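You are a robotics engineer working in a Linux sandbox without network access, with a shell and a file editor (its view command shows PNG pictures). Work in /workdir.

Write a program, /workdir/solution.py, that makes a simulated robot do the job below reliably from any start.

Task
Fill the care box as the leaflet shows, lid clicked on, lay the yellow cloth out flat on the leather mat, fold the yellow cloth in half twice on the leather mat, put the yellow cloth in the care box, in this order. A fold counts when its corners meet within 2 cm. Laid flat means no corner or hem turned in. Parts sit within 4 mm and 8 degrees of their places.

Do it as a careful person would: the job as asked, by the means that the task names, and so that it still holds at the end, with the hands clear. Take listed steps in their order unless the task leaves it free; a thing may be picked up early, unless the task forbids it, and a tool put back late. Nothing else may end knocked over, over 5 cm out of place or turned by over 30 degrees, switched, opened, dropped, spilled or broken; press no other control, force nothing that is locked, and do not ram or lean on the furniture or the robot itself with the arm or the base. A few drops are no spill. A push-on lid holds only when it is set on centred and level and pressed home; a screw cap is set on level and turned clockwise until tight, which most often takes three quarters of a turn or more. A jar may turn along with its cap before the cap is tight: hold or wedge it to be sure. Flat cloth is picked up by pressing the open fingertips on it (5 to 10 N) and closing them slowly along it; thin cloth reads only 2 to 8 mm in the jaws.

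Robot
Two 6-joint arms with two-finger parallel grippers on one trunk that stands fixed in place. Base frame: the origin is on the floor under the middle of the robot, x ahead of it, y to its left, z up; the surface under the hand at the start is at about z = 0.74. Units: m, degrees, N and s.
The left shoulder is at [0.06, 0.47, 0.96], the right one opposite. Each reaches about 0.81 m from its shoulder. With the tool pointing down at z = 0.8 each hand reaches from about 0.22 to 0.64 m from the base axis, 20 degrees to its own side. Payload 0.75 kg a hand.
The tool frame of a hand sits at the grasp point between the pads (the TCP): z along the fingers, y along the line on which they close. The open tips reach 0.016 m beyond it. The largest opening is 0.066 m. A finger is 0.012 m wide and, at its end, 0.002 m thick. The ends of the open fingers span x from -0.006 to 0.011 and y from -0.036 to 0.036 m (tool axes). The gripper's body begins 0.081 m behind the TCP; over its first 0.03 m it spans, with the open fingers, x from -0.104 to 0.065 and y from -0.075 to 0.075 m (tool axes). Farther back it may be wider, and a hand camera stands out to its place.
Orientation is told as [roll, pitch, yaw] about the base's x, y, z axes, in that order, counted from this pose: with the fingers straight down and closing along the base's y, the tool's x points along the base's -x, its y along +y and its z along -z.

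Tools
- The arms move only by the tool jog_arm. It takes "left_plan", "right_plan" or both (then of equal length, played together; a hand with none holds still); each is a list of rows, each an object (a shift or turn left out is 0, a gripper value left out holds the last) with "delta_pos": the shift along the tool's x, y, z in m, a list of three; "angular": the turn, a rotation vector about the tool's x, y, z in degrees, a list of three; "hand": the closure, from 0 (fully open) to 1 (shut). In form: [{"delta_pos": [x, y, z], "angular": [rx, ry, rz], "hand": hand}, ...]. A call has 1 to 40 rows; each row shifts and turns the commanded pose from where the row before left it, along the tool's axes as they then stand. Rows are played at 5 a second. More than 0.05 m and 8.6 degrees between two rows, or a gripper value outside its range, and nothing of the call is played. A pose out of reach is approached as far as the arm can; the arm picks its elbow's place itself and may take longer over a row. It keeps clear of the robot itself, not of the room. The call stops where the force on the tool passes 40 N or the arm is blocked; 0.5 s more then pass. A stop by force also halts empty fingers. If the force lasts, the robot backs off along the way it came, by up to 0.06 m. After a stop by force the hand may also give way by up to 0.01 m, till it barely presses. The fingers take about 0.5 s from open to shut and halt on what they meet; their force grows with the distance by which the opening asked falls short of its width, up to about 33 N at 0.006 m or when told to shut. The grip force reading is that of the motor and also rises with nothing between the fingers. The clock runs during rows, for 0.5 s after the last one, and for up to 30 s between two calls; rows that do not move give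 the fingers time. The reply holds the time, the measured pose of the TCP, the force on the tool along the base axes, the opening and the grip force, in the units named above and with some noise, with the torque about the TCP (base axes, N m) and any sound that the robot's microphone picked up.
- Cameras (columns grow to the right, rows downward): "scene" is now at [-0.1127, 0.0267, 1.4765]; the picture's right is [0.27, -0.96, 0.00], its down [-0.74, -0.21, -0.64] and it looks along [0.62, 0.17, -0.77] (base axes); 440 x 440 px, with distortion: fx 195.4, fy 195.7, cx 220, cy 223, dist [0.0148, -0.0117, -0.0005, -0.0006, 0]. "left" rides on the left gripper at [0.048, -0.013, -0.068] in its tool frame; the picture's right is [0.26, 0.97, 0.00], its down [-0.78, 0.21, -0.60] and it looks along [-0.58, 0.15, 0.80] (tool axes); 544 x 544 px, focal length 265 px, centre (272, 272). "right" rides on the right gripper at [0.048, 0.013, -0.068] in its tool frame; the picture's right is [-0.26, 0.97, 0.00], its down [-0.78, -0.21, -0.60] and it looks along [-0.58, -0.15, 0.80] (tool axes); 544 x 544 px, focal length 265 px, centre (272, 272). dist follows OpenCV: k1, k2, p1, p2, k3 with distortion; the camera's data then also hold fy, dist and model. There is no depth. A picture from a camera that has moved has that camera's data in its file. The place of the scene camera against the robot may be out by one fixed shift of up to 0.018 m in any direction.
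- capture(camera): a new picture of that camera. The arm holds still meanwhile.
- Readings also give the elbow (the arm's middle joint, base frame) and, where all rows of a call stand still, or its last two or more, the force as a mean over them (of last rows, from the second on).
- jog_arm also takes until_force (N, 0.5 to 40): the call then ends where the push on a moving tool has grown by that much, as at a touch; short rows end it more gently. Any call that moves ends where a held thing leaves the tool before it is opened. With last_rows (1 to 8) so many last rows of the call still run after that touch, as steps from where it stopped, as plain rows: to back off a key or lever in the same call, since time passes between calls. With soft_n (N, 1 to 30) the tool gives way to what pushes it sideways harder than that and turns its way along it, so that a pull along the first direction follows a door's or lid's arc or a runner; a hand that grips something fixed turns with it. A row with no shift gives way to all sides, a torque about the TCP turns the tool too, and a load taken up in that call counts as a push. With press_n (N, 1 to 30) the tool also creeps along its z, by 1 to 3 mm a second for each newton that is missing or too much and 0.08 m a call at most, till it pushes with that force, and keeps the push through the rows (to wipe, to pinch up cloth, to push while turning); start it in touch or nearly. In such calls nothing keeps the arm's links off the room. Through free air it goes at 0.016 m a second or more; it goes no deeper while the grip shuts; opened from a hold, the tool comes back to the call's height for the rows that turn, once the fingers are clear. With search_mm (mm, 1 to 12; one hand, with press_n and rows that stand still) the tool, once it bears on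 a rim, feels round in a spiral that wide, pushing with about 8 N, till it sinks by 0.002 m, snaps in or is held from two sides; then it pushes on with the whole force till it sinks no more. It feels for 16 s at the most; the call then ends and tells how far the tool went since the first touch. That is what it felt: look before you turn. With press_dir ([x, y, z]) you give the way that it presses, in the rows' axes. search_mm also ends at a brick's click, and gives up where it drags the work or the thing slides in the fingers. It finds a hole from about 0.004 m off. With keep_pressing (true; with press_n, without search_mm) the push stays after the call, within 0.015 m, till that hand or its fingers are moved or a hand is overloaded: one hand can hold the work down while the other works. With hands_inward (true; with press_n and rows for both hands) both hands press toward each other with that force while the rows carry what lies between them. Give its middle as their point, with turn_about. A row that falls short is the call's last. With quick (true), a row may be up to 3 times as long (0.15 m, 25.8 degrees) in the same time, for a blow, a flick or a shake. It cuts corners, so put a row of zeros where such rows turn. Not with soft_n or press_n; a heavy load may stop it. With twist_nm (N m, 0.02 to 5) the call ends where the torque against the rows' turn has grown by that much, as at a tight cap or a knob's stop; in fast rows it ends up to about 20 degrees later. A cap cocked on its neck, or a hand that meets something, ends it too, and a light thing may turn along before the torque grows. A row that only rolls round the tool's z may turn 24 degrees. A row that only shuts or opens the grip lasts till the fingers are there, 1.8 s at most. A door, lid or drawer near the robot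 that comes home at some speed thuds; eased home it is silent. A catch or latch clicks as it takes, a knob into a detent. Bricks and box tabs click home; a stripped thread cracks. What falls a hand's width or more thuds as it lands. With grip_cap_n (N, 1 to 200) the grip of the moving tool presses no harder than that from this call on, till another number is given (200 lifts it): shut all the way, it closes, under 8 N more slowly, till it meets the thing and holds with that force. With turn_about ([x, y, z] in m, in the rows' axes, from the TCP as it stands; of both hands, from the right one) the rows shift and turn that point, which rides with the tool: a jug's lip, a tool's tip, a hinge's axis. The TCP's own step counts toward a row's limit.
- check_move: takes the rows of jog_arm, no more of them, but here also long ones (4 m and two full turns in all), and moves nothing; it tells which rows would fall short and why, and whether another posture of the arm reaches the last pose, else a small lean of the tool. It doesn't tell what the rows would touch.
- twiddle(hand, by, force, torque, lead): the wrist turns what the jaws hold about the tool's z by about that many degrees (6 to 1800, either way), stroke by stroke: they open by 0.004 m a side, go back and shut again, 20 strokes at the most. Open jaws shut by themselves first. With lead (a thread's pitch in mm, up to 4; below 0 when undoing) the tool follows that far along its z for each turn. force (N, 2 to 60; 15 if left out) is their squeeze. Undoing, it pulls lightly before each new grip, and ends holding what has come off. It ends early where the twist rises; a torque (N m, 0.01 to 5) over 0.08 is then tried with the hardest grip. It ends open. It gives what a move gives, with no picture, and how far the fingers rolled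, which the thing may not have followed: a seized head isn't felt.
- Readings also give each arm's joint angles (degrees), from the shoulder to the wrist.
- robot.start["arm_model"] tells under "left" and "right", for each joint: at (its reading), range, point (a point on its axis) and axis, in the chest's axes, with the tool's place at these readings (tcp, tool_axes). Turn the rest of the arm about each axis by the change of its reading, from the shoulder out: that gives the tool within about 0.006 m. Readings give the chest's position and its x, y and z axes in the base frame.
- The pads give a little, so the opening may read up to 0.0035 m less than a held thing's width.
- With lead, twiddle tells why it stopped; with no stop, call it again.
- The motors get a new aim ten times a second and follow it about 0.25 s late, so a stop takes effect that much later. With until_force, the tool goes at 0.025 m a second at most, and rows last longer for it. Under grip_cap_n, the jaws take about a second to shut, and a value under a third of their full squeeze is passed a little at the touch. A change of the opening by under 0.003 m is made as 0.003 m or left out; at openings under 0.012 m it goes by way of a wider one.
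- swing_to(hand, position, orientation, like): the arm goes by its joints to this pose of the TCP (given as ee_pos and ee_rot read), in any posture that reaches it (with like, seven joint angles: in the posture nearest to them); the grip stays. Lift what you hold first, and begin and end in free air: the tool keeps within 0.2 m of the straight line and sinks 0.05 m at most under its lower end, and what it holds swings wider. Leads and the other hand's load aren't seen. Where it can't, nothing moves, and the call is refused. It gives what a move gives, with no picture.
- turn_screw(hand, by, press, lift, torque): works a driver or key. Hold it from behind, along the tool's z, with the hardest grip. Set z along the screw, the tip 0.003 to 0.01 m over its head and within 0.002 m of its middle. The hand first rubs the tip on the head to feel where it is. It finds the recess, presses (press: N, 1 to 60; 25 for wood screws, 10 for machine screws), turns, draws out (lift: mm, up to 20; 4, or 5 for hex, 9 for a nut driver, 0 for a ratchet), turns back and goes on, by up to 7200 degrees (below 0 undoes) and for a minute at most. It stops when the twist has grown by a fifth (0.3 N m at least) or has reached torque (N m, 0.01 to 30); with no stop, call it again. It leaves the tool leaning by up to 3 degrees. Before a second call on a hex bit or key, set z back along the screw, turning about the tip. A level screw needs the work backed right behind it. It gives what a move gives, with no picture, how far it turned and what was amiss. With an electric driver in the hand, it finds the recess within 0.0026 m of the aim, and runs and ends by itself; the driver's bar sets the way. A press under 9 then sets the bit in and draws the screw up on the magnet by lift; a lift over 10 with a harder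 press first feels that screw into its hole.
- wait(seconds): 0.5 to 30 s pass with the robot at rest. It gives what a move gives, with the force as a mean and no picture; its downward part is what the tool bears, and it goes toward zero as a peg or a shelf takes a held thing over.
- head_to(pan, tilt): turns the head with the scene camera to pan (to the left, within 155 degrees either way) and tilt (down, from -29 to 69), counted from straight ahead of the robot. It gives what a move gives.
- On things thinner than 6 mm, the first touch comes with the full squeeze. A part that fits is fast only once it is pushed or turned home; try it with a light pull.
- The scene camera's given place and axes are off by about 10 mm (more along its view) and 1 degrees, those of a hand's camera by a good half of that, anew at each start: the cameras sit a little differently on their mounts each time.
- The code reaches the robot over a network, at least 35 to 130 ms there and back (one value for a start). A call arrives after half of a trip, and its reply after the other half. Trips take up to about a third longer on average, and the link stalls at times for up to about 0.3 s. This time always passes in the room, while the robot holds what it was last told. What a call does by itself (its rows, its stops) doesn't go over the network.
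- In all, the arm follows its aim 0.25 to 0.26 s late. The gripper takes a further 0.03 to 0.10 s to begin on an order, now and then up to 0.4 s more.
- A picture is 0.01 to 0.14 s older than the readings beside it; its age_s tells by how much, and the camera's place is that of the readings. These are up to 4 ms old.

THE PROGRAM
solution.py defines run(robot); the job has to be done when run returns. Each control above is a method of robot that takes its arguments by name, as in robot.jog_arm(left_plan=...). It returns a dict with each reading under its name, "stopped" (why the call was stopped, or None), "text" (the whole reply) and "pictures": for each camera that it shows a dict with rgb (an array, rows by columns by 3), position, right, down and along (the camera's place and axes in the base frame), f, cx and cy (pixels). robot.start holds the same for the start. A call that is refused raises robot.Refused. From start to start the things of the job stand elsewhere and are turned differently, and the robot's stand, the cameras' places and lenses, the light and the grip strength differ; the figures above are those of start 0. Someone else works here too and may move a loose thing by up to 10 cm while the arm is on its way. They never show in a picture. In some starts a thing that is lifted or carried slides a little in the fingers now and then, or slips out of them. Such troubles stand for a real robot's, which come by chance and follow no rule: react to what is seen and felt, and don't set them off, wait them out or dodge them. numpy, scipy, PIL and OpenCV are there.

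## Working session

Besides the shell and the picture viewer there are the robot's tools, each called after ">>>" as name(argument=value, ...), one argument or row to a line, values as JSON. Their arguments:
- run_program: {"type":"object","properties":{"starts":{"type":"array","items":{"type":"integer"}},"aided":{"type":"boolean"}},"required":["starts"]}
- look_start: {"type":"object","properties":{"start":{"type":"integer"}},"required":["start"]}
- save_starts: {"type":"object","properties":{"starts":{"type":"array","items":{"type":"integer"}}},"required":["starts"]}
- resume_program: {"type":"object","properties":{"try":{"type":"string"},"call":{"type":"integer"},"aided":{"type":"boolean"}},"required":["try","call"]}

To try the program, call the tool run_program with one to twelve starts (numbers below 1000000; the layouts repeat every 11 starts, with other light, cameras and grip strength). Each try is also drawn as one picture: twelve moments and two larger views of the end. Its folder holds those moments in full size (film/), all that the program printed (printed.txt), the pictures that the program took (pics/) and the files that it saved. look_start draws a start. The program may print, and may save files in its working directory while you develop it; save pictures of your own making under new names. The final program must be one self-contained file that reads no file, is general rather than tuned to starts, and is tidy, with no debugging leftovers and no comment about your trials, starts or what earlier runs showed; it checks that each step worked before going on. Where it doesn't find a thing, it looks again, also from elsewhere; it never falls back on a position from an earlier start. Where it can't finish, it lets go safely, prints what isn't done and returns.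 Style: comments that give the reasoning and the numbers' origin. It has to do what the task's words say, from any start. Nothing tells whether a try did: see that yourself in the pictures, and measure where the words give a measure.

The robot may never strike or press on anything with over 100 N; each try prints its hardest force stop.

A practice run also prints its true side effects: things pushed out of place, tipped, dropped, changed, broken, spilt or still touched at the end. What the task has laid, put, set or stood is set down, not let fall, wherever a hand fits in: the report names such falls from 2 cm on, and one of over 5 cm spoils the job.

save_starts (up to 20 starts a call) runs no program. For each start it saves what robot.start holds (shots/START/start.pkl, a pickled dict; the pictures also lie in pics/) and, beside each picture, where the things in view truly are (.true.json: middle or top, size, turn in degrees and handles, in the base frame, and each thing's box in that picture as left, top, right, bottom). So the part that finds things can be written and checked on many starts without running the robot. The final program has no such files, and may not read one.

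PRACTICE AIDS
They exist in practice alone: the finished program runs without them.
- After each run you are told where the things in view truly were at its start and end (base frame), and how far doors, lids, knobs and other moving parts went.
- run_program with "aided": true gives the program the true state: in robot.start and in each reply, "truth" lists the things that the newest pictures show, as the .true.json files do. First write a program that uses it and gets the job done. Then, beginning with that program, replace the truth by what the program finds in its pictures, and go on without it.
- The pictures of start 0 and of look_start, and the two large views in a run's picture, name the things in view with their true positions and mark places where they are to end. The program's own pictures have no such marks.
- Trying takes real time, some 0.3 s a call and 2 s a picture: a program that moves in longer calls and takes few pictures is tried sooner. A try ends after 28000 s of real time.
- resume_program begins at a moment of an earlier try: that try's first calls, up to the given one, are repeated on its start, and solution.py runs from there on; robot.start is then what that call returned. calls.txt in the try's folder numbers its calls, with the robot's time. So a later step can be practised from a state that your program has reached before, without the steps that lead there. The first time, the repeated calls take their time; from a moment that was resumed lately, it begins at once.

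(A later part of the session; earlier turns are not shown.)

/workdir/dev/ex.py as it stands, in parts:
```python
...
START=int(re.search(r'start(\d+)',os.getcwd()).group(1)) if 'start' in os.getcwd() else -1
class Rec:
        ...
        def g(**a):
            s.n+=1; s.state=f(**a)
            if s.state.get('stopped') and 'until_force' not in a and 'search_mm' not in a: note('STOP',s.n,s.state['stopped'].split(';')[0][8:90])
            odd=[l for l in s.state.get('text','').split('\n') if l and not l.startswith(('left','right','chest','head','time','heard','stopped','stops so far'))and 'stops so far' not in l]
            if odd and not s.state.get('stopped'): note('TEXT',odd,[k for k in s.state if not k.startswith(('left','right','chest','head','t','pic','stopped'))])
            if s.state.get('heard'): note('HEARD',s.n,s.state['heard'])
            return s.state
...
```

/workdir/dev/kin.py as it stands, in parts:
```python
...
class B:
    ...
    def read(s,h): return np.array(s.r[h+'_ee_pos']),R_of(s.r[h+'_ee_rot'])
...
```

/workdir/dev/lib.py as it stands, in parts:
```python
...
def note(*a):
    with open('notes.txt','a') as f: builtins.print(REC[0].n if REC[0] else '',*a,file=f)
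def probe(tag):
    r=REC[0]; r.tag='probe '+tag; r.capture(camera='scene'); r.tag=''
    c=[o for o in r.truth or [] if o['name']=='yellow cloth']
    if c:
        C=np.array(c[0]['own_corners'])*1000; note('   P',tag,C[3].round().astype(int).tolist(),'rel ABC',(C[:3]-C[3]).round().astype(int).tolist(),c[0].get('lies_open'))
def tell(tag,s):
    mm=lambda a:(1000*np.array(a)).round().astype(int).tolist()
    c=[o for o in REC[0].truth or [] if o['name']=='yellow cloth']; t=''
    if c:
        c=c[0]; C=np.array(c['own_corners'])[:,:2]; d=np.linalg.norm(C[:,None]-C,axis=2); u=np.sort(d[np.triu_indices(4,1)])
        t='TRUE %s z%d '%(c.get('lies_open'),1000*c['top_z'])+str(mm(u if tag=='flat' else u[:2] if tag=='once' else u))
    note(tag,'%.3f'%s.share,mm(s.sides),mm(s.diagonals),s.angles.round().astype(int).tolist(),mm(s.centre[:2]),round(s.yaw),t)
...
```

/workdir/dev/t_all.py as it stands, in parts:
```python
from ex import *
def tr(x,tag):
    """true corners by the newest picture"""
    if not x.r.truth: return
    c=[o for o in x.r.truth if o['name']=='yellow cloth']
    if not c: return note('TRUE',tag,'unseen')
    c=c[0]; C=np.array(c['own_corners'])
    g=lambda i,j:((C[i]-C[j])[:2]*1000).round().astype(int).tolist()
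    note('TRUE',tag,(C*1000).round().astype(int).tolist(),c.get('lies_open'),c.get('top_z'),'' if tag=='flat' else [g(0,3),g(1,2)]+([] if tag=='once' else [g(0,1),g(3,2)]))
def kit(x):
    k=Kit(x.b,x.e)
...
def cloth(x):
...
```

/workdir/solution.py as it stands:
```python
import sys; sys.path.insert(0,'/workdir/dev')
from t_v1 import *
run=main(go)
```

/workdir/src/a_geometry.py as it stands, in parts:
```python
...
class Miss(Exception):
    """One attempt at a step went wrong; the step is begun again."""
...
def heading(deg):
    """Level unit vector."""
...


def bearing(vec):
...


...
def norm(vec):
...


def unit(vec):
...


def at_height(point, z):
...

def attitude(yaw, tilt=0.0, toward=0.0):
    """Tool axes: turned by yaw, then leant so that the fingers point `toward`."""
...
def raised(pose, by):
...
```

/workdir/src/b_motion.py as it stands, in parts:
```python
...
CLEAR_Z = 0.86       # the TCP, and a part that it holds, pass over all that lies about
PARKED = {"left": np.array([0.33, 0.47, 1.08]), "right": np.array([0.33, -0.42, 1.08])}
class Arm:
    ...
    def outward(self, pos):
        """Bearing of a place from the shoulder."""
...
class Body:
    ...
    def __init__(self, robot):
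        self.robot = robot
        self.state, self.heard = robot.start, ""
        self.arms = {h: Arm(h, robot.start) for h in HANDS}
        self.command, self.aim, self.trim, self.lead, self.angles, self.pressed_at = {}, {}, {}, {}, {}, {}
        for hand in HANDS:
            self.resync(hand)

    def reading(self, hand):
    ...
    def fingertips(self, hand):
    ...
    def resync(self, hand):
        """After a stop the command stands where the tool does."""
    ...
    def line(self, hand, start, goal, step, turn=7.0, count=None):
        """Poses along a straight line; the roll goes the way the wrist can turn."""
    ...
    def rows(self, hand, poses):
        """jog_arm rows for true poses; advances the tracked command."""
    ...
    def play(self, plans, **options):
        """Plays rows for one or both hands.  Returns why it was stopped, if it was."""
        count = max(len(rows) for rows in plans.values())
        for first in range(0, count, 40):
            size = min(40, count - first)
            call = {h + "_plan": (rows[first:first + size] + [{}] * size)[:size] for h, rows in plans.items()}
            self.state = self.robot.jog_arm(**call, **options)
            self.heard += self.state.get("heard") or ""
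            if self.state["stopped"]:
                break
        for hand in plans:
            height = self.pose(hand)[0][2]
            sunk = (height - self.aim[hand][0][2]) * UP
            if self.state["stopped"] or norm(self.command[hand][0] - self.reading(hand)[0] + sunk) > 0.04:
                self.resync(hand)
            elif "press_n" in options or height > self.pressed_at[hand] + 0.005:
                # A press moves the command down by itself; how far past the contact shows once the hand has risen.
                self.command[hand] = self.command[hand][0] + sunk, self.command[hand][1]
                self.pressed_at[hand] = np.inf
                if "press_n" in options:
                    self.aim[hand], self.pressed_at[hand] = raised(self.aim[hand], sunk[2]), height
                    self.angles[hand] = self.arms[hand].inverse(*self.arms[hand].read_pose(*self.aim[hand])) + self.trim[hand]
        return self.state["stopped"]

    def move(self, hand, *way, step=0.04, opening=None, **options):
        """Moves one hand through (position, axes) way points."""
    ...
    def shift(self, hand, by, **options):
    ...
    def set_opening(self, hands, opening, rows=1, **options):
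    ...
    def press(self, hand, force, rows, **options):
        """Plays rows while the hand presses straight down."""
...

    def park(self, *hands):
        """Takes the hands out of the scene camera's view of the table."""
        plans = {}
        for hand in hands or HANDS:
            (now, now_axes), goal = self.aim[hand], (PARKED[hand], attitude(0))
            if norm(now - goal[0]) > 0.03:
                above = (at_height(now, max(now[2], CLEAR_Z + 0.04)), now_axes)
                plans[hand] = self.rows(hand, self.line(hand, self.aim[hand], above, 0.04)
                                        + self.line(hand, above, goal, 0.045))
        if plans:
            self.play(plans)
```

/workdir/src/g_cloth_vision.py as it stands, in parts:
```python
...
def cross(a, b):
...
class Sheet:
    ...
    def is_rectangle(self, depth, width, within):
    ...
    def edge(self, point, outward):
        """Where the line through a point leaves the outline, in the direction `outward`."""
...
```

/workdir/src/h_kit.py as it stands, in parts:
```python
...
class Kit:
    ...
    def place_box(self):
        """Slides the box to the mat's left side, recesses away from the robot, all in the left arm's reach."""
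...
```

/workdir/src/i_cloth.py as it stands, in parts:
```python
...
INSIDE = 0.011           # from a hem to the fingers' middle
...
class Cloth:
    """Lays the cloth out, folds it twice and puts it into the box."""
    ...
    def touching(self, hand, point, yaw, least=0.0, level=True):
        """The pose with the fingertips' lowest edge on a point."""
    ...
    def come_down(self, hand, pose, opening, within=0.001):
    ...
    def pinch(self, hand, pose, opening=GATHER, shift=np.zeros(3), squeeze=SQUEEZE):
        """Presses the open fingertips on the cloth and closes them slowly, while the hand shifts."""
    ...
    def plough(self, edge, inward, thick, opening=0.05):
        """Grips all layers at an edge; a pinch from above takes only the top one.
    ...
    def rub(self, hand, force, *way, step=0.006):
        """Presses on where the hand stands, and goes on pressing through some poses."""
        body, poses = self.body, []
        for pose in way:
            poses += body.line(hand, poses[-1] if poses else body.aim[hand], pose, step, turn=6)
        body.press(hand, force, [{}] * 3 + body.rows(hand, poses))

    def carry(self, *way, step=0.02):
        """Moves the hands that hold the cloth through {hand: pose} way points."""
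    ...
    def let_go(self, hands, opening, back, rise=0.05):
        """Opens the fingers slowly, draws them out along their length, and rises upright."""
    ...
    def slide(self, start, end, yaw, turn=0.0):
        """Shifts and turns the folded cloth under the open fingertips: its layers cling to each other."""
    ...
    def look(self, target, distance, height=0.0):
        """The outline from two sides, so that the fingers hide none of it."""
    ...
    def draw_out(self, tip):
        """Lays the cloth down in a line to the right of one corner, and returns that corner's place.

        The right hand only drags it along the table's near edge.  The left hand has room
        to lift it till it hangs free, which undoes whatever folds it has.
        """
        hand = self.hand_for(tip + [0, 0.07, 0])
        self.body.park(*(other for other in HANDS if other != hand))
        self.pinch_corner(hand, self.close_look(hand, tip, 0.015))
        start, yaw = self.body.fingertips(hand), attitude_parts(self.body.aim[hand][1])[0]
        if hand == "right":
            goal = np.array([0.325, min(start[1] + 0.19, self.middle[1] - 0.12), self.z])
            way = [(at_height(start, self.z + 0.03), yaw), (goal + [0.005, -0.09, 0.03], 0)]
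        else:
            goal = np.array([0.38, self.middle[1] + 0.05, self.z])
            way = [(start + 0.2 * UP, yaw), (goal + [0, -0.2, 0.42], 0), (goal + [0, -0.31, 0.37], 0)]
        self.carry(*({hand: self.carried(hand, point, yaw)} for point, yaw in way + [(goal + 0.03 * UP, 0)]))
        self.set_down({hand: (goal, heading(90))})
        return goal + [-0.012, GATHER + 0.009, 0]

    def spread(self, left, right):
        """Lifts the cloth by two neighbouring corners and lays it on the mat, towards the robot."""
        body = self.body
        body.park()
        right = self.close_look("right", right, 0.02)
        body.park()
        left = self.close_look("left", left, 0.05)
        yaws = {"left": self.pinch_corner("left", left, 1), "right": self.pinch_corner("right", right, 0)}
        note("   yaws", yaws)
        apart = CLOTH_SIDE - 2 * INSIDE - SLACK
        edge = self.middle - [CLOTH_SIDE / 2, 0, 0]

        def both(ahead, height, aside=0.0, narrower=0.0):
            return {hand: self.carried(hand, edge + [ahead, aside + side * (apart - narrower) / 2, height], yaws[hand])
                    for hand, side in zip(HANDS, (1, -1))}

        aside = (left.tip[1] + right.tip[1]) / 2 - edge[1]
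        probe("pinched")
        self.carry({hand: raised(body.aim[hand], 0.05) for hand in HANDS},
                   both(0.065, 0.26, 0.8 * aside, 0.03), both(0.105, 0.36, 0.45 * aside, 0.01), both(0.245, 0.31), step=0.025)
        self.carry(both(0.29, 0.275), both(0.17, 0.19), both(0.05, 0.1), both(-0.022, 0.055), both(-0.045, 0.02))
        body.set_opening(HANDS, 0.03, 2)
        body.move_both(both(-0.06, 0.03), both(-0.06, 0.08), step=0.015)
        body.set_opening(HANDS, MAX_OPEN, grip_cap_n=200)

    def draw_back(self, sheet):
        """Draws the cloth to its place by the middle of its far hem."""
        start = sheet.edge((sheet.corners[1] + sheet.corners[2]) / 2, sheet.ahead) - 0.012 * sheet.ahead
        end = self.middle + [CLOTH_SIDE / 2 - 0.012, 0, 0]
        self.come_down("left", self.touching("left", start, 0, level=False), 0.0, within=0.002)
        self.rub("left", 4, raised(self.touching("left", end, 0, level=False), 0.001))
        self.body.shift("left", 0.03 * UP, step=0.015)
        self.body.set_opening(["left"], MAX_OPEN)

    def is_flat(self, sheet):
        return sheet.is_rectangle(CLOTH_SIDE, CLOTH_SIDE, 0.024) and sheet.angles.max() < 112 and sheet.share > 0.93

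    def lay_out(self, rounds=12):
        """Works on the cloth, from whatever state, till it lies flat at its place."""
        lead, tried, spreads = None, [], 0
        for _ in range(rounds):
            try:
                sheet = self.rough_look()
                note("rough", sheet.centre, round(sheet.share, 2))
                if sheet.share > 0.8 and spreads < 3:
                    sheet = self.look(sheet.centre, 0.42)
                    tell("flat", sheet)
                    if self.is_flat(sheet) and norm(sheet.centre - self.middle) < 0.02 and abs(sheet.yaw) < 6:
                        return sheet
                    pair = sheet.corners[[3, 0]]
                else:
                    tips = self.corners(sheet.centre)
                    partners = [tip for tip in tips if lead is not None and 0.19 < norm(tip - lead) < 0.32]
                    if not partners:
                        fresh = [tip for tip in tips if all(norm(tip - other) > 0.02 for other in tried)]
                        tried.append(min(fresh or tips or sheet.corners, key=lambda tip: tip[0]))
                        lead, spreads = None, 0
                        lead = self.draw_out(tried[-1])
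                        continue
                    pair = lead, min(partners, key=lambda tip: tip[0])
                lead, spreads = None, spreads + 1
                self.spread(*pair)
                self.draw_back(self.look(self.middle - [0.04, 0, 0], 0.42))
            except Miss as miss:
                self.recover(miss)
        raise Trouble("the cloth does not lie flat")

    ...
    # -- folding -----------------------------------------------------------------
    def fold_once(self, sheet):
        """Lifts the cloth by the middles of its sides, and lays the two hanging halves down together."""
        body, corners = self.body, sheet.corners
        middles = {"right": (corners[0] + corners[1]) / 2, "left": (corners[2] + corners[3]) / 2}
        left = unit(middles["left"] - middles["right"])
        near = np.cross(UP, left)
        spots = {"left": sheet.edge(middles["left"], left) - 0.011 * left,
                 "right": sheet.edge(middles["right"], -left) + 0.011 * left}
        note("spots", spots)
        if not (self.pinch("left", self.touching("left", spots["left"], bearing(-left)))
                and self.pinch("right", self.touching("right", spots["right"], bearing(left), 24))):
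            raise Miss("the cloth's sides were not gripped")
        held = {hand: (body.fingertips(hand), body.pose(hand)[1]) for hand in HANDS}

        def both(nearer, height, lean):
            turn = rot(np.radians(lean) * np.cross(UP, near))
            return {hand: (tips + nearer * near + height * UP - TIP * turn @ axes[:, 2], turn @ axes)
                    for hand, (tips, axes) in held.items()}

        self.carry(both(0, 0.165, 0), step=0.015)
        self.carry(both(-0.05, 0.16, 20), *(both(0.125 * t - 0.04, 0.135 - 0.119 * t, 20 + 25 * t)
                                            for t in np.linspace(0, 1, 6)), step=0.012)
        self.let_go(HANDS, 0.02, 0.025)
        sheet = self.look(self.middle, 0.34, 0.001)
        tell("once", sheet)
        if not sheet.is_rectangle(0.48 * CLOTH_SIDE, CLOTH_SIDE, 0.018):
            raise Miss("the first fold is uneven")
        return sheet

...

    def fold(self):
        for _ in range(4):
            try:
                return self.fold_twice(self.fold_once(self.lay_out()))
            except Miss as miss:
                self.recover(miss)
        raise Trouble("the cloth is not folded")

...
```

View /workdir/runs/103_start7/film.png

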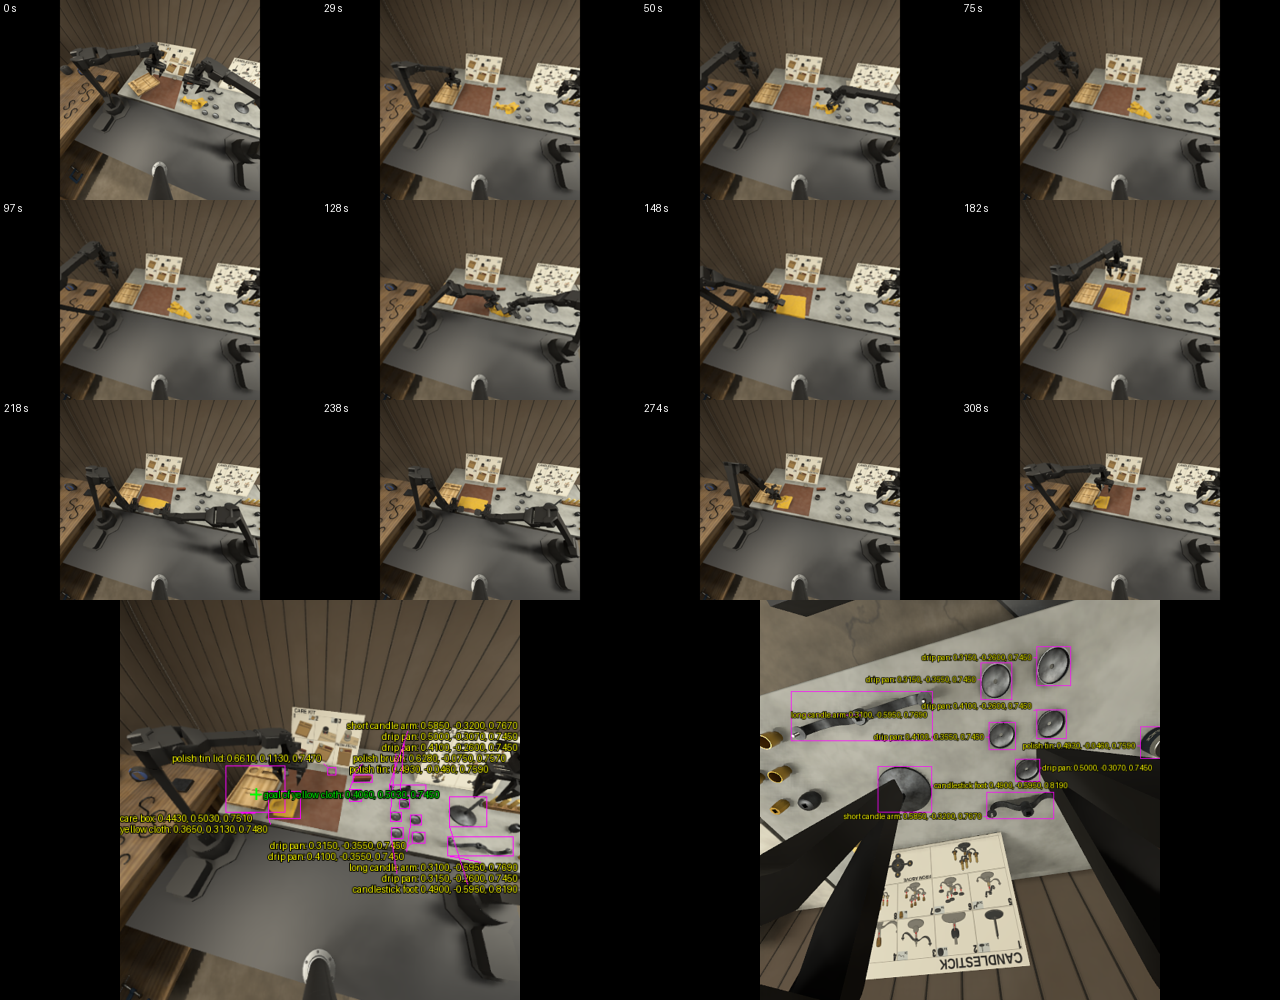

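```bash
cd /workdir; cp src/i_cloth.py dev/i_cloth_v2.txt; python3 - <<'E'
s=open('/workdir/src/b_motion.py').read()
old=s[s.index("        for hand in plans:\n            height = self.pose"):s.index("            elif \"press_n\" in options or height")]
new='''        # A row that falls short ends the call for both hands, and only the distance left over tells of it.
        self.short = any(norm(self.command[hand][0] - self.reading(hand)[0]) > 0.04 for hand in plans)
        if self.short and not self.state["stopped"] and "until_force" not in options: note("SHORT", [(h, (1000 * self.pose(h)[0]).round().tolist(), (1000 * self.aim[h][0]).round().tolist()) for h in plans])
        for hand in plans:
            height = self.pose(hand)[0][2]
            sunk = (height - self.aim[hand][0][2]) * UP
            if self.state["stopped"] or self.short:
                self.resync(hand)
'''
s=s.replace(old,new)
s=s.replace('self.state, self.heard = robot.start, ""','self.state, self.heard, self.short = robot.start, "", False')
s=s.replace('''        return self.state["stopped"]

    def move(''','''        return self.state["stopped"] or self.short

    def move(''').replace("Returns why it was stopped, if it was.","Returns whether they ended early.")
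old=s[s.index("    def park(self"):]
new='''    def park(self, *hands):
        """Takes the hands out of the scene camera's view of the table."""
        for attempt in range(3):
            plans = {}
            for hand in hands or HANDS:
                (now, axes), goal = self.aim[hand], (PARKED[hand], attitude(0))
                if norm(now - goal[0]) > 0.03:
                    above = at_height(now, max(now[2], CLEAR_Z + 0.04)), axes
                    if attempt:                 # it is stuck at the edge of its room: first back to the middle of it
                        out = self.arms[hand].outward(now)
                        inside = np.clip(norm((now - self.arms[hand].shoulder)[:2]), 0.35, 0.5) * heading(out)
                        inside = at_height(self.arms[hand].shoulder + inside, above[0][2])
                        above = np.maximum(inside, [0.3, -1, 0]), attitude(out)
                    plans[hand] = self.rows(hand, self.line(hand, self.aim[hand], above, 0.04)
                                            + self.line(hand, above, goal, 0.045))
            if not plans or not self.play(plans):
                return


'''
s=s.replace(old,new)
open('/workdir/src/b_motion.py','w').write(s)

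s=open('/workdir/src/i_cloth.py').read()
s=s.replace('''        body.press(hand, force, [{}] * 3 + body.rows(hand, poses))''','''        body.press(hand, force, body.rows(hand, poses))''')
s=s.replace('''        body, poses = self.body, []
        for pose in way:''','''        body, poses = self.body, []
        body.press(hand, force + 3, [{}] * 4)   # the joints' friction may pass for a lighter touch
        for pose in way:''')
s=s.replace('''            goal = np.array([0.325, min(start[1] + 0.19, self.middle[1] - 0.12), self.z])''',
'''            # It lands wholly on the mat, as pressed fingertips catch on the mat's edge.
            goal = np.array([0.325, self.eyes.mat[1] - MAT_SIZE[1] / 2 + 0.024, self.z])''')
s=s.replace('''both(-0.022, 0.055), both(-0.045, 0.02))''','''both(-0.018, 0.055), both(-0.04, 0.02))''')
s=s.replace('''both(-0.06, 0.03), both(-0.06, 0.08)''','''both(-0.046, 0.03), both(-0.04, 0.08)''')
old=s[s.index("    def draw_back("):s.index("    def is_flat(")]
new='''    def draw_back(self):
        """Draws the cloth to its place by the middle of its far hem."""
        end = self.middle + [CLOTH_SIDE / 2 - 0.012, 0, 0]
        for _ in range(3):
            sheet = self.look(self.middle - [0.02, 0, 0], 0.42)
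            start = sheet.edge((sheet.corners[1] + sheet.corners[2]) / 2, sheet.ahead) - 0.012 * sheet.ahead
            if norm(start - end) < 0.018:
                break
            self.come_down("left", self.touching("left", start, 0, level=False), 0.0, within=0.002)
            self.rub("left", 4, raised(self.touching("left", end, 0, level=False), 0.001))
            self.body.shift("left", 0.03 * UP, step=0.015)
            self.body.set_opening(["left"], MAX_OPEN)
        return sheet

'''
s=s.replace(old,new)
s=s.replace('''                self.draw_back(self.look(self.middle - [0.04, 0, 0], 0.42))
''','''                sheet = self.draw_back()
                tell("flat", sheet)
                if self.is_flat(sheet) and abs(sheet.yaw) < 6:
                    return sheet
''')
old=s[s.index("    def fold_once("):s.index("    def fold(self)")]
new='''    def side_grips(self, sheet):
        """The middles of the left and right sides, and the way from the right one to the left one."""
        corners = sheet.corners
        middles = {"right": (corners[0] + corners[1]) / 2, "left": (corners[2] + corners[3]) / 2}
        left = unit(middles["left"] - middles["right"])
        return sheet.edge(middles["left"], left), sheet.edge(middles["right"], -left), left

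    def drape(self, left, back=0.11, end=0.08, first=38, last=45, keep=False, held=None):
        """Lifts the cloth by its middle line, and lays the two hanging halves down together.

        The hands come down on a shallow slope towards the robot, so the halves trail
        behind them and are drawn equally taut.
        """
        body, near = self.body, np.cross(UP, left)
        held = held or {hand: (body.fingertips(hand), body.pose(hand)[1]) for hand in HANDS}

        def both(nearer, height, lean):
            turn = rot(np.radians(lean) * np.cross(UP, near))
            return {hand: (tips + nearer * near + height * UP - TIP * turn @ axes[:, 2], turn @ axes)
                    for hand, (tips, axes) in held.items()}

        self.carry(both(0, 0.165, 8), step=0.015)
        probe("hang")
        self.carry(both(-back, 0.16, first), *(both((back + end) * t - back, 0.15 - 0.134 * t, first + (last - first) * t)
                                              for t in np.linspace(0, 1, 6)), step=0.012)
        probe("down")
        if not keep:
            self.let_go(HANDS, 0.02, 0.025)
        return held

    def fold_once(self, sheet):
        left_side, right_side, left = self.side_grips(sheet)
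        if not (self.pinch("left", self.touching("left", left_side - INSIDE * left, bearing(-left)))
                and self.pinch("right", self.touching("right", right_side + INSIDE * left, bearing(left), 24))):
            raise Miss("the cloth's sides were not gripped")
        self.drape(left)
        sheet = self.look(self.middle, 0.34, 0.001)
        tell("once", sheet)
        if not sheet.is_rectangle(0.48 * CLOTH_SIDE, CLOTH_SIDE, 0.022):
            raise Miss("the first fold is uneven")
        return sheet

    def turn_across(self, sheet):
        """Turns the strip by a quarter, so that its fold lies along the mat's right side."""
        place = self.middle - [0, CLOTH_SIDE / 4, 0]
        turn = 90 - sheet.yaw
        for _ in range(3):
            self.slide(sheet.centre, place, -30 - turn / 2, turn)
            sheet = self.look(place, 0.36, 0.001)
            tell("once", sheet)
            turn = 90 * (sheet.sides[1] > sheet.sides[0]) - sheet.yaw
            if abs(turn) < 8 and norm(sheet.centre - place) < 0.015:
                return sheet
        raise Miss("the cloth could not be turned")

    def fold_twice(self, sheet, opening=0.04, away=25, **k):
        body = self.body
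        sheet = self.turn_across(sheet)
        hems, crease, left = self.side_grips(sheet)
        if not self.plough(hems, -left, 0.0035, opening):
            raise Miss("the cloth's hems were not gripped")
        probe("ploughed")
        axes = rot(np.radians(away) * np.cross(UP, left)) @ body.aim["left"][1]
        self.carry({"left": (body.fingertips("left") + 0.004 * UP - TIP * axes[:, 2], axes)})
        if not self.pinch("right", self.touching("right", crease + INSIDE * left, bearing(left), 28), 0.05, squeeze=200):
            raise Miss("the cloth's fold was not gripped")
        probe("pinched")
        self.drape(left, **k)
        sheet = self.look(sheet.centre, 0.28, 0.004)
        tell("twice", sheet)
        if not sheet.is_rectangle(0.49 * CLOTH_SIDE, 0.49 * CLOTH_SIDE, 0.018):
            raise Miss("the second fold is uneven")
        return sheet

'''
s=s.replace(old,new)
open('/workdir/src/i_cloth.py','w').write(s)
s=open('/workdir/dev/lib.py').read()
old=s[s.index("        C=np.array(c[0]['own_corners'])*1000; note('   P'"):s.index("def tell")]
s=s.replace(old,"""        C=np.array(c[0]['own_corners'])*1000; g=lambda i,j:(C[i]-C[j]).round().astype(int).tolist(); note('   P',tag,'DA',g(3,0),'CB',g(2,1),'BA',g(1,0),'A',C[0].round().astype(int).tolist(),'top',round(1000*c[0]['top_z']))
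""")
open('/workdir/dev/lib.py','w').write(s)
E
cat > dev/t_v2.py <<'E'
from t_all import *
def go(x):
    c=Cloth(x.b,x.e); i=START if START<11 else 11
    Kit(x.b,x.e).place_box(); s=c.lay_out(3); s=c.fold_once(s)
    J=dict(opening=(0.035,0.05)[i%2],away=(15,28)[i//2%2],first=30,last=(30,40)[i//4%2]); note(J)
    try: c.fold_twice(s,**J)
    finally: probe('end')
E
sed -i 's/t_v1/t_v2/' solution.py; python3 - <<'E'
import sys; sys.path.insert(0,'/workdir/dev')
from lib import *
print(MAT_SIZE, (rot(np.radians(25)*np.cross(UP,heading(90)))@FINGERS_DOWN)[:,2])
E
cat > dev/nn.sh <<'E'
#!/bin/bash
# nn.sh RUN [grep -v pattern]
for d in $(ls -d /workdir/runs/$1_start* | sort -t t -k3 -n); do echo "== ${d##*start}"; grep -v "seen\|rough\|yaws\|   pinch\|File\|^    \|Traceback\|left the tool\|held \[\|hook\|down \[\|check${2:+\|$2}" $d/notes.txt | cut -c1-170 | sed 's/, /,/g' | awk '/width/{w=w" "$3; next} {if(w){printf "[w%s] ",w; w=""} print}'; done
E
chmod +x dev/nn.sh
```

```text
[0.39  0.365] [-0.    -0.423 -0.906]
```

>>> run_program(
  starts=[0,1,2,3,5,6,8,9],
  aided=true,
)

```text
start 0: the program ran to its end; ended at 214 s after 135 calls; force stops 0; side effects: care cloth is still touched; picture: runs/104_start0/film.png
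truly, at the start (base frame, m): care box middle [0.435, 0.39, 0.753], turned -28.0 degrees; polish tin middle [0.567, -0.036, 0.759], turned -91.0 degrees; polish brush middle [0.638, -0.175, 0.757], turned 77.0 degrees; polish tin lid middle [0.513, -0.116, 0.745], turned -83.0 degrees; yellow cloth middle [0.389, -0.132, 0.758], its own corners [[0.358, -0.022, 0.741], [0.364, -0.124, 0.741], [0.49, -0.228, 0.741], [0.319, -0.151, 0.741]], 24% lying open; leather mat top [0.455, 0.195, 0.742], turned -90.0 degrees; care box top [0.418, 0.357, 0.747], turned -28.0 degrees; long candle arm middle [0.31, -0.595, 0.769], turned -90.0 degrees; candlestick foot middle [0.49, -0.595, 0.819], turned -90.0 degrees; drip pan middle [0.41, -0.355, 0.745], turned -90.0 degrees; drip pan middle [0.315, -0.355, 0.745], turned -90.0 degrees
truly, at the end (base frame, m): care box middle [0.453, 0.505, 0.751], turned -90.0 degrees; polish tin middle [0.567, -0.036, 0.759], turned -91.0 degrees; polish brush middle [0.638, -0.175, 0.757], turned 77.0 degrees; polish tin lid middle [0.513, -0.116, 0.745], turned -83.0 degrees; yellow cloth middle [0.427, 0.183, 0.828], its own corners [[0.45, 0.335, 0.77], [0.436, 0.045, 0.764], [0.415, 0.034, 0.761], [0.447, 0.326, 0.769]], 12% lying open; leather mat top [0.455, 0.195, 0.742], turned -90.0 degrees; care box top [0.416, 0.505, 0.745], turned -90.0 degrees; drip pan middle [0.41, -0.26, 0.745], turned -90.0 degrees; care kit leaflet middle [0.791, 0.219, 0.873], turned -81.0 degrees; drip pan middle [0.315, -0.26, 0.745], turned -90.0 degrees; drip pan middle [0.5, -0.307, 0.745], turned -90.0 degrees; short candle arm middle [0.585, -0.32, 0.767], turned -90.0 degrees; drip pan middle [0.41, -0.355, 0.745], turned -90.0 degrees
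Miss('the cloth slipped')

start 1: the program ran to its end; ended at 314 s after 200 calls; force stops 0; side effects: care cloth is still touched; picture: runs/104_start1/film.png
truly, at the start (base frame, m): care box middle [0.425, 0.459, 0.752], turned 81.0 degrees; polish tin middle [0.517, -0.023, 0.759], turned -69.0 degrees; polish brush middle [0.651, -0.134, 0.757], turned 77.0 degrees; polish tin lid middle [0.557, -0.11, 0.745], turned 173.0 degrees; yellow cloth middle [0.389, -0.132, 0.758], its own corners [[0.358, -0.022, 0.741], [0.364, -0.124, 0.741], [0.49, -0.229, 0.741], [0.319, -0.151, 0.741]], 24% lying open; leather mat top [0.455, 0.195, 0.742], turned -90.0 degrees; care box top [0.461, 0.453, 0.746], turned 81.0 degrees; drip pan middle [0.315, -0.26, 0.745], turned -90.0 degrees; drip pan middle [0.41, -0.26, 0.745], turned -90.0 degrees; drip pan middle [0.315, -0.355, 0.745], turned -90.0 degrees; drip pan middle [0.5, -0.307, 0.745], turned -90.0 degrees; drip pan middle [0.41, -0.355, 0.745], turned -90.0 degrees; short candle arm middle [0.585, -0.32, 0.767], turned -90.0 degrees
truly, at the end (base frame, m): care box middle [0.459, 0.499, 0.751], turned -92.0 degrees; polish tin middle [0.517, -0.023, 0.759], turned -69.0 degrees; polish brush middle [0.651, -0.134, 0.757], turned 77.0 degrees; polish tin lid middle [0.557, -0.11, 0.745], turned 173.0 degrees; yellow cloth middle [0.441, 0.093, 0.763], its own corners [[0.473, 0.187, 0.743], [0.486, 0.154, 0.743], [0.527, 0.1, 0.746], [0.471, 0.097, 0.742]], 24% lying open; leather mat top [0.455, 0.195, 0.742], turned -90.0 degrees; care box top [0.422, 0.501, 0.745], turned -92.0 degrees; drip pan middle [0.41, -0.26, 0.745], turned -90.0 degrees; drip pan middle [0.315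, -0.26, 0.745], turned -90.0 degrees; drip pan middle [0.5, -0.307, 0.745], turned -90.0 degrees; drip pan middle [0.41, -0.355, 0.745], turned -90.0 degrees; drip pan middle [0.315, -0.355, 0.745], turned -90.0 degrees; short candle arm middle [0.585, -0.32, 0.767], turned -90.0 degrees; care kit leaflet middle [0.821, 0.238, 0.873], turned -90.0 degrees
Miss('the cloth slipped')

start 2: the program ran to its end; ended at 333 s after 192 calls; force stops 0; side effects: none; picture: runs/104_start2/film.png
truly, at the start (base frame, m): care box middle [0.457, 0.382, 0.753], turned 84.0 degrees; polish tin middle [0.476, -0.088, 0.759], turned -104.0 degrees; polish brush middle [0.615, -0.075, 0.757], turned -3.0 degrees; polish tin lid middle [0.607, -0.167, 0.745], turned 68.0 degrees; yellow cloth middle [0.389, -0.132, 0.758], its own corners [[0.358, -0.022, 0.741], [0.364, -0.124, 0.741], [0.49, -0.229, 0.741], [0.319, -0.151, 0.741]], 24% lying open; leather mat top [0.455, 0.195, 0.742], turned -90.0 degrees; care box top [0.494, 0.378, 0.747], turned 84.0 degrees; drip pan middle [0.315, -0.26, 0.745], turned -90.0 degrees; drip pan middle [0.41, -0.26, 0.745], turned -90.0 degrees; drip pan middle [0.5, -0.307, 0.745], turned -90.0 degrees; drip pan middle [0.315, -0.355, 0.745], turned -90.0 degrees; drip pan middle [0.41, -0.355, 0.745], turned -90.0 degrees; short candle arm middle [0.585, -0.32, 0.767], turned -90.0 degrees
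truly, at the end (base frame, m): care box middle [0.439, 0.503, 0.751], turned -91.0 degrees; polish tin middle [0.476, -0.088, 0.759], turned -104.0 degrees; polish brush middle [0.615, -0.075, 0.757], turned -3.0 degrees; polish tin lid middle [0.607, -0.167, 0.745], turned 68.0 degrees; yellow cloth middle [0.415, 0.096, 0.751], its own corners [[0.477, 0.163, 0.743], [0.492, 0.147, 0.743], [0.51, 0.125, 0.743], [0.478, 0.156, 0.746]], 27% lying open; leather mat top [0.455, 0.195, 0.742], turned -90.0 degrees; care box top [0.402, 0.504, 0.745], turned -91.0 degrees; drip pan middle [0.315, -0.355, 0.745], turned -90.0 degrees; long candle arm middle [0.31, -0.595, 0.769], turned -90.0 degrees; drip pan middle [0.41, -0.355, 0.745], turned -90.0 degrees; drip pan middle [0.315, -0.26, 0.745], turned -90.0 degrees; drip pan middle [0.41, -0.26, 0.745], turned -90.0 degrees; drip pan middle [0.5, -0.307, 0.745], turned -90.0 degrees; candlestick foot middle [0.49, -0.595, 0.819], turned -90.0 degrees; short candle arm middle [0.585, -0.32, 0.767], turned -90.0 degrees; care kit leaflet middle [0.798, 0.187, 0.873], turned -89.0 degrees
Miss('the second fold is uneven')

start 3: the program ran to its end; ended at 335 s after 207 calls; force stops 0; side effects: none; picture: runs/104_start3/film.png
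truly, at the start (base frame, m): care box middle [0.387, 0.442, 0.752], turned -178.0 degrees; polish tin middle [0.661, 0.179, 0.76], turned -9.0 degrees; polish brush middle [0.559, -0.066, 0.757], turned -2.0 degrees; polish tin lid middle [0.614, -0.151, 0.745], turned 100.0 degrees; yellow cloth middle [0.389, -0.132, 0.758], its own corners [[0.358, -0.022, 0.741], [0.364, -0.124, 0.741], [0.49, -0.228, 0.741], [0.319, -0.151, 0.741]], 24% lying open; leather mat top [0.455, 0.195, 0.742], turned -90.0 degrees; care box top [0.385, 0.479, 0.746], turned -178.0 degrees; drip pan middle [0.315, -0.26, 0.745], turned -90.0 degrees; drip pan middle [0.41, -0.26, 0.745], turned -90.0 degrees; drip pan middle [0.5, -0.307, 0.745], turned -90.0 degrees; drip pan middle [0.315, -0.355, 0.745], turned -90.0 degrees; drip pan middle [0.41, -0.355, 0.745], turned -90.0 degrees; care kit leaflet middle [0.812, 0.159, 0.873], turned -87.0 degrees; short candle arm middle [0.585, -0.32, 0.767], turned -90.0 degrees
truly, at the end (base frame, m): care box middle [0.456, 0.502, 0.751], turned -90.0 degrees; polish tin middle [0.661, 0.179, 0.76], turned -9.0 degrees; polish brush middle [0.559, -0.066, 0.757], turned -2.0 degrees; polish tin lid middle [0.614, -0.151, 0.745], turned 100.0 degrees; yellow cloth middle [0.406, 0.107, 0.749], its own corners [[0.45, 0.189, 0.743], [0.459, 0.185, 0.744], [0.466, 0.187, 0.743], [0.477, 0.161, 0.743]], 26% lying open; leather mat top [0.455, 0.195, 0.742], turned -90.0 degrees; care box top [0.419, 0.501, 0.745], turned -90.0 degrees; drip pan middle [0.315, -0.355, 0.745], turned -90.0 degrees; drip pan middle [0.41, -0.355, 0.745], turned -90.0 degrees; long candle arm middle [0.31, -0.595, 0.769], turned -90.0 degrees; drip pan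 middle [0.315, -0.26, 0.745], turned -90.0 degrees; drip pan middle [0.41, -0.26, 0.745], turned -90.0 degrees; drip pan middle [0.5, -0.307, 0.745], turned -90.0 degrees; candlestick foot middle [0.49, -0.595, 0.819], turned -90.0 degrees; short candle arm middle [0.585, -0.32, 0.767], turned -90.0 degrees; care kit leaflet middle [0.812, 0.159, 0.873], turned -87.0 degrees
Miss('the second fold is uneven')

start 5: the program ran to its end; ended at 443 s after 260 calls; force stops 1, the hardest at 40 N; side effects: none; picture: runs/104_start5/film.png
truly, at the start (base frame, m): care box middle [0.471, 0.415, 0.753], turned -11.0 degrees; polish tin middle [0.521, -0.056, 0.759], turned 172.0 degrees; polish brush middle [0.608, -0.087, 0.757], turned 102.0 degrees; polish tin lid middle [0.522, -0.142, 0.745], turned 95.0 degrees; yellow cloth middle [0.389, -0.132, 0.758], its own corners [[0.358, -0.022, 0.741], [0.364, -0.124, 0.741], [0.49, -0.228, 0.741], [0.319, -0.151, 0.741]], 24% lying open; leather mat top [0.455, 0.195, 0.742], turned -90.0 degrees; care box top [0.464, 0.378, 0.747], turned -11.0 degrees; drip pan middle [0.315, -0.26, 0.745], turned -90.0 degrees; drip pan middle [0.41, -0.26, 0.745], turned -90.0 degrees; drip pan middle [0.315, -0.355, 0.745], turned -90.0 degrees; drip pan middle [0.5, -0.307, 0.745], turned -90.0 degrees; drip pan middle [0.41, -0.355, 0.745], turned -90.0 degrees; short candle arm middle [0.585, -0.32, 0.767], turned -90.0 degrees
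truly, at the end (base frame, m): care box middle [0.446, 0.503, 0.751], turned -90.0 degrees; polish tin middle [0.521, -0.056, 0.759], turned 172.0 degrees; polish brush middle [0.608, -0.087, 0.757], turned 102.0 degrees; polish tin lid middle [0.522, -0.142, 0.745], turned 95.0 degrees; yellow cloth middle [0.396, 0.109, 0.747], its own corners [[0.45, 0.195, 0.744], [0.461, 0.169, 0.745], [0.473, 0.165, 0.744], [0.459, 0.189, 0.744]], 28% lying open; leather mat top [0.455, 0.195, 0.742], turned -90.0 degrees; care box top [0.409, 0.503, 0.745], turned -90.0 degrees; drip pan middle [0.315, -0.26, 0.745], turned -90.0 degrees; drip pan middle [0.41, -0.26, 0.745], turned -90.0 degrees; care kit leaflet middle [0.821, 0.158, 0.873], turned -92.0 degrees
Miss('the second fold is uneven')

start 6: the program ran to its end; ended at 335 s after 207 calls; force stops 0; side effects: none; picture: runs/104_start6/film.png
truly, at the start (base frame, m): care box middle [0.489, 0.421, 0.753], turned -162.0 degrees; polish tin middle [0.576, -0.02, 0.759], turned -97.0 degrees; polish brush middle [0.676, 0.196, 0.757], turned -101.0 degrees; polish tin lid middle [0.616, -0.114, 0.745], turned -123.0 degrees; yellow cloth middle [0.389, -0.132, 0.758], its own corners [[0.358, -0.022, 0.741], [0.364, -0.124, 0.741], [0.49, -0.229, 0.741], [0.319, -0.151, 0.741]], 24% lying open; leather mat top [0.455, 0.195, 0.742], turned -90.0 degrees; care box top [0.478, 0.456, 0.746], turned -162.0 degrees; long candle arm middle [0.31, -0.595, 0.769], turned -90.0 degrees; candlestick foot middle [0.49, -0.595, 0.819], turned -90.0 degrees; drip pan middle [0.41, -0.355, 0.745], turned -90.0 degrees; drip pan middle [0.315, -0.355, 0.745], turned -90.0 degrees; candlestick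 leaflet middle [0.779, -0.595, 0.873], turned -90.0 degrees; drip pan middle [0.5, -0.307, 0.745], turned -90.0 degrees
truly, at the end (base frame, m): care box middle [0.45, 0.503, 0.751], turned -91.0 degrees; polish tin middle [0.576, -0.02, 0.759], turned -97.0 degrees; polish brush middle [0.676, 0.196, 0.757], turned -101.0 degrees; polish tin lid middle [0.616, -0.114, 0.745], turned -123.0 degrees; yellow cloth middle [0.412, 0.088, 0.751], its own corners [[0.467, 0.161, 0.744], [0.49, 0.147, 0.743], [0.51, 0.124, 0.743], [0.477, 0.142, 0.743]], 27% lying open; leather mat top [0.455, 0.195, 0.742], turned -90.0 degrees; care box top [0.413, 0.503, 0.745], turned -91.0 degrees; drip pan middle [0.315, -0.355, 0.745], turned -90.0 degrees; drip pan middle [0.41, -0.355, 0.745], turned -90.0 degrees; long candle arm middle [0.31, -0.595, 0.769], turned -90.0 degrees; drip pan middle [0.315, -0.26, 0.745], turned -90.0 degrees; drip pan middle [0.41, -0.26, 0.745], turned -90.0 degrees; drip pan middle [0.5, -0.307, 0.745], turned -90.0 degrees; candlestick foot middle [0.49, -0.595, 0.819], turned -90.0 degrees; short candle arm middle [0.585, -0.32, 0.767], turned -90.0 degrees; care kit leaflet middle [0.813, 0.153, 0.873], turned -90.0 degrees
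Miss('the second fold is uneven')

start 8: the program ran to its end; ended at 200 s after 137 calls; force stops 2, the hardest at 40 N; side effects: none; picture: runs/104_start8/film.png
truly, at the start (base frame, m): care box middle [0.537, 0.444, 0.753], turned -9.0 degrees; polish tin middle [0.483, -0.009, 0.759], turned 81.0 degrees; polish brush middle [0.625, 0.081, 0.759], turned 124.0 degrees; polish tin lid middle [0.615, -0.061, 0.745], turned -85.0 degrees; yellow cloth middle [0.389, -0.082, 0.758], its own corners [[0.358, 0.028, 0.741], [0.364, -0.074, 0.741], [0.49, -0.179, 0.741], [0.319, -0.101, 0.741]], 24% lying open; leather mat top [0.455, 0.245, 0.742], turned -90.0 degrees; care box top [0.531, 0.408, 0.747], turned -9.0 degrees; drip pan middle [0.315, -0.21, 0.745], turned -90.0 degrees; drip pan middle [0.41, -0.21, 0.745], turned -90.0 degrees; care kit leaflet middle [0.805, 0.309, 0.873], turned -87.0 degrees; drip pan middle [0.315, -0.305, 0.745], turned -90.0 degrees; drip pan middle [0.41, -0.305, 0.745], turned -90.0 degrees
truly, at the end (base frame, m): care box middle [0.455, 0.552, 0.751], turned -90.0 degrees; polish tin middle [0.483, -0.009, 0.759], turned 81.0 degrees; polish brush middle [0.625, 0.081, 0.759], turned 124.0 degrees; polish tin lid middle [0.615, -0.061, 0.745], turned -85.0 degrees; yellow cloth middle [0.387, 0.077, 0.754], its own corners [[0.43, 0.089, 0.743], [0.376, 0.039, 0.741], [0.281, 0.09, 0.743], [0.443, 0.195, 0.743]], 31% lying open; leather mat top [0.455, 0.245, 0.742], turned -90.0 degrees; care box top [0.418, 0.552, 0.745], turned -90.0 degrees; drip pan middle [0.315, -0.21, 0.745], turned -90.0 degrees; drip pan middle [0.41, -0.21, 0.745], turned -90.0 degrees; flat offcut middle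 [0.265, 0.802, 0.888], turned -173.0 degrees; drip pan middle [0.5, -0.257, 0.745], turned -90.0 degrees; drip pan middle [0.315, -0.305, 0.745], turned -90.0 degrees; drip pan middle [0.41, -0.305, 0.745], turned -90.0 degrees
Trouble('the cloth does not lie flat')

start 9: the program ran to its end; ended at 322 s after 190 calls; force stops 0; side effects: care cloth is still touched; picture: runs/104_start9/film.png
truly, at the start (base frame, m): care box middle [0.414, 0.419, 0.753], turned 177.0 degrees; polish tin middle [0.59, -0.036, 0.759], turned -91.0 degrees; polish brush middle [0.645, -0.203, 0.757], turned -90.0 degrees; polish tin lid middle [0.522, -0.143, 0.745], turned 49.0 degrees; yellow cloth middle [0.389, -0.132, 0.758], its own corners [[0.358, -0.022, 0.741], [0.364, -0.124, 0.741], [0.49, -0.229, 0.741], [0.319, -0.151, 0.741]], 24% lying open; leather mat top [0.455, 0.195, 0.742], turned -90.0 degrees; care box top [0.416, 0.456, 0.746], turned 177.0 degrees; long candle arm middle [0.31, -0.595, 0.769], turned -90.0 degrees; candlestick foot middle [0.49, -0.595, 0.819], turned -90.0 degrees; care kit leaflet middle [0.771, 0.144, 0.873], turned -89.0 degrees; drip pan middle [0.41, -0.355, 0.745], turned -90.0 degrees; drip pan middle [0.315, -0.355, 0.745], turned -90.0 degrees
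truly, at the end (base frame, m): care box middle [0.444, 0.502, 0.751], turned -90.0 degrees; polish tin middle [0.59, -0.036, 0.759], turned -91.0 degrees; polish brush middle [0.645, -0.203, 0.757], turned -90.0 degrees; polish tin lid middle [0.522, -0.143, 0.745], turned 49.0 degrees; yellow cloth middle [0.43, 0.186, 0.827], its own corners [[0.452, 0.335, 0.773], [0.439, 0.049, 0.764], [0.422, 0.041, 0.758], [0.451, 0.329, 0.773]], 13% lying open; leather mat top [0.455, 0.195, 0.742], turned -90.0 degrees; care box top [0.407, 0.502, 0.745], turned -90.0 degrees; drip pan middle [0.41, -0.26, 0.745], turned -90.0 degrees; care kit leaflet middle [0.771, 0.144, 0.873], turned -89.0 degrees; drip pan middle [0.315, -0.26, 0.745], turned -90.0 degrees; drip pan middle [0.5, -0.307, 0.745], turned -90.0 degrees; short candle arm middle [0.585, -0.32, 0.767], turned -90.0 degrees; drip pan middle [0.41, -0.355, 0.745], turned -90.0 degrees
Miss('the cloth slipped')
```

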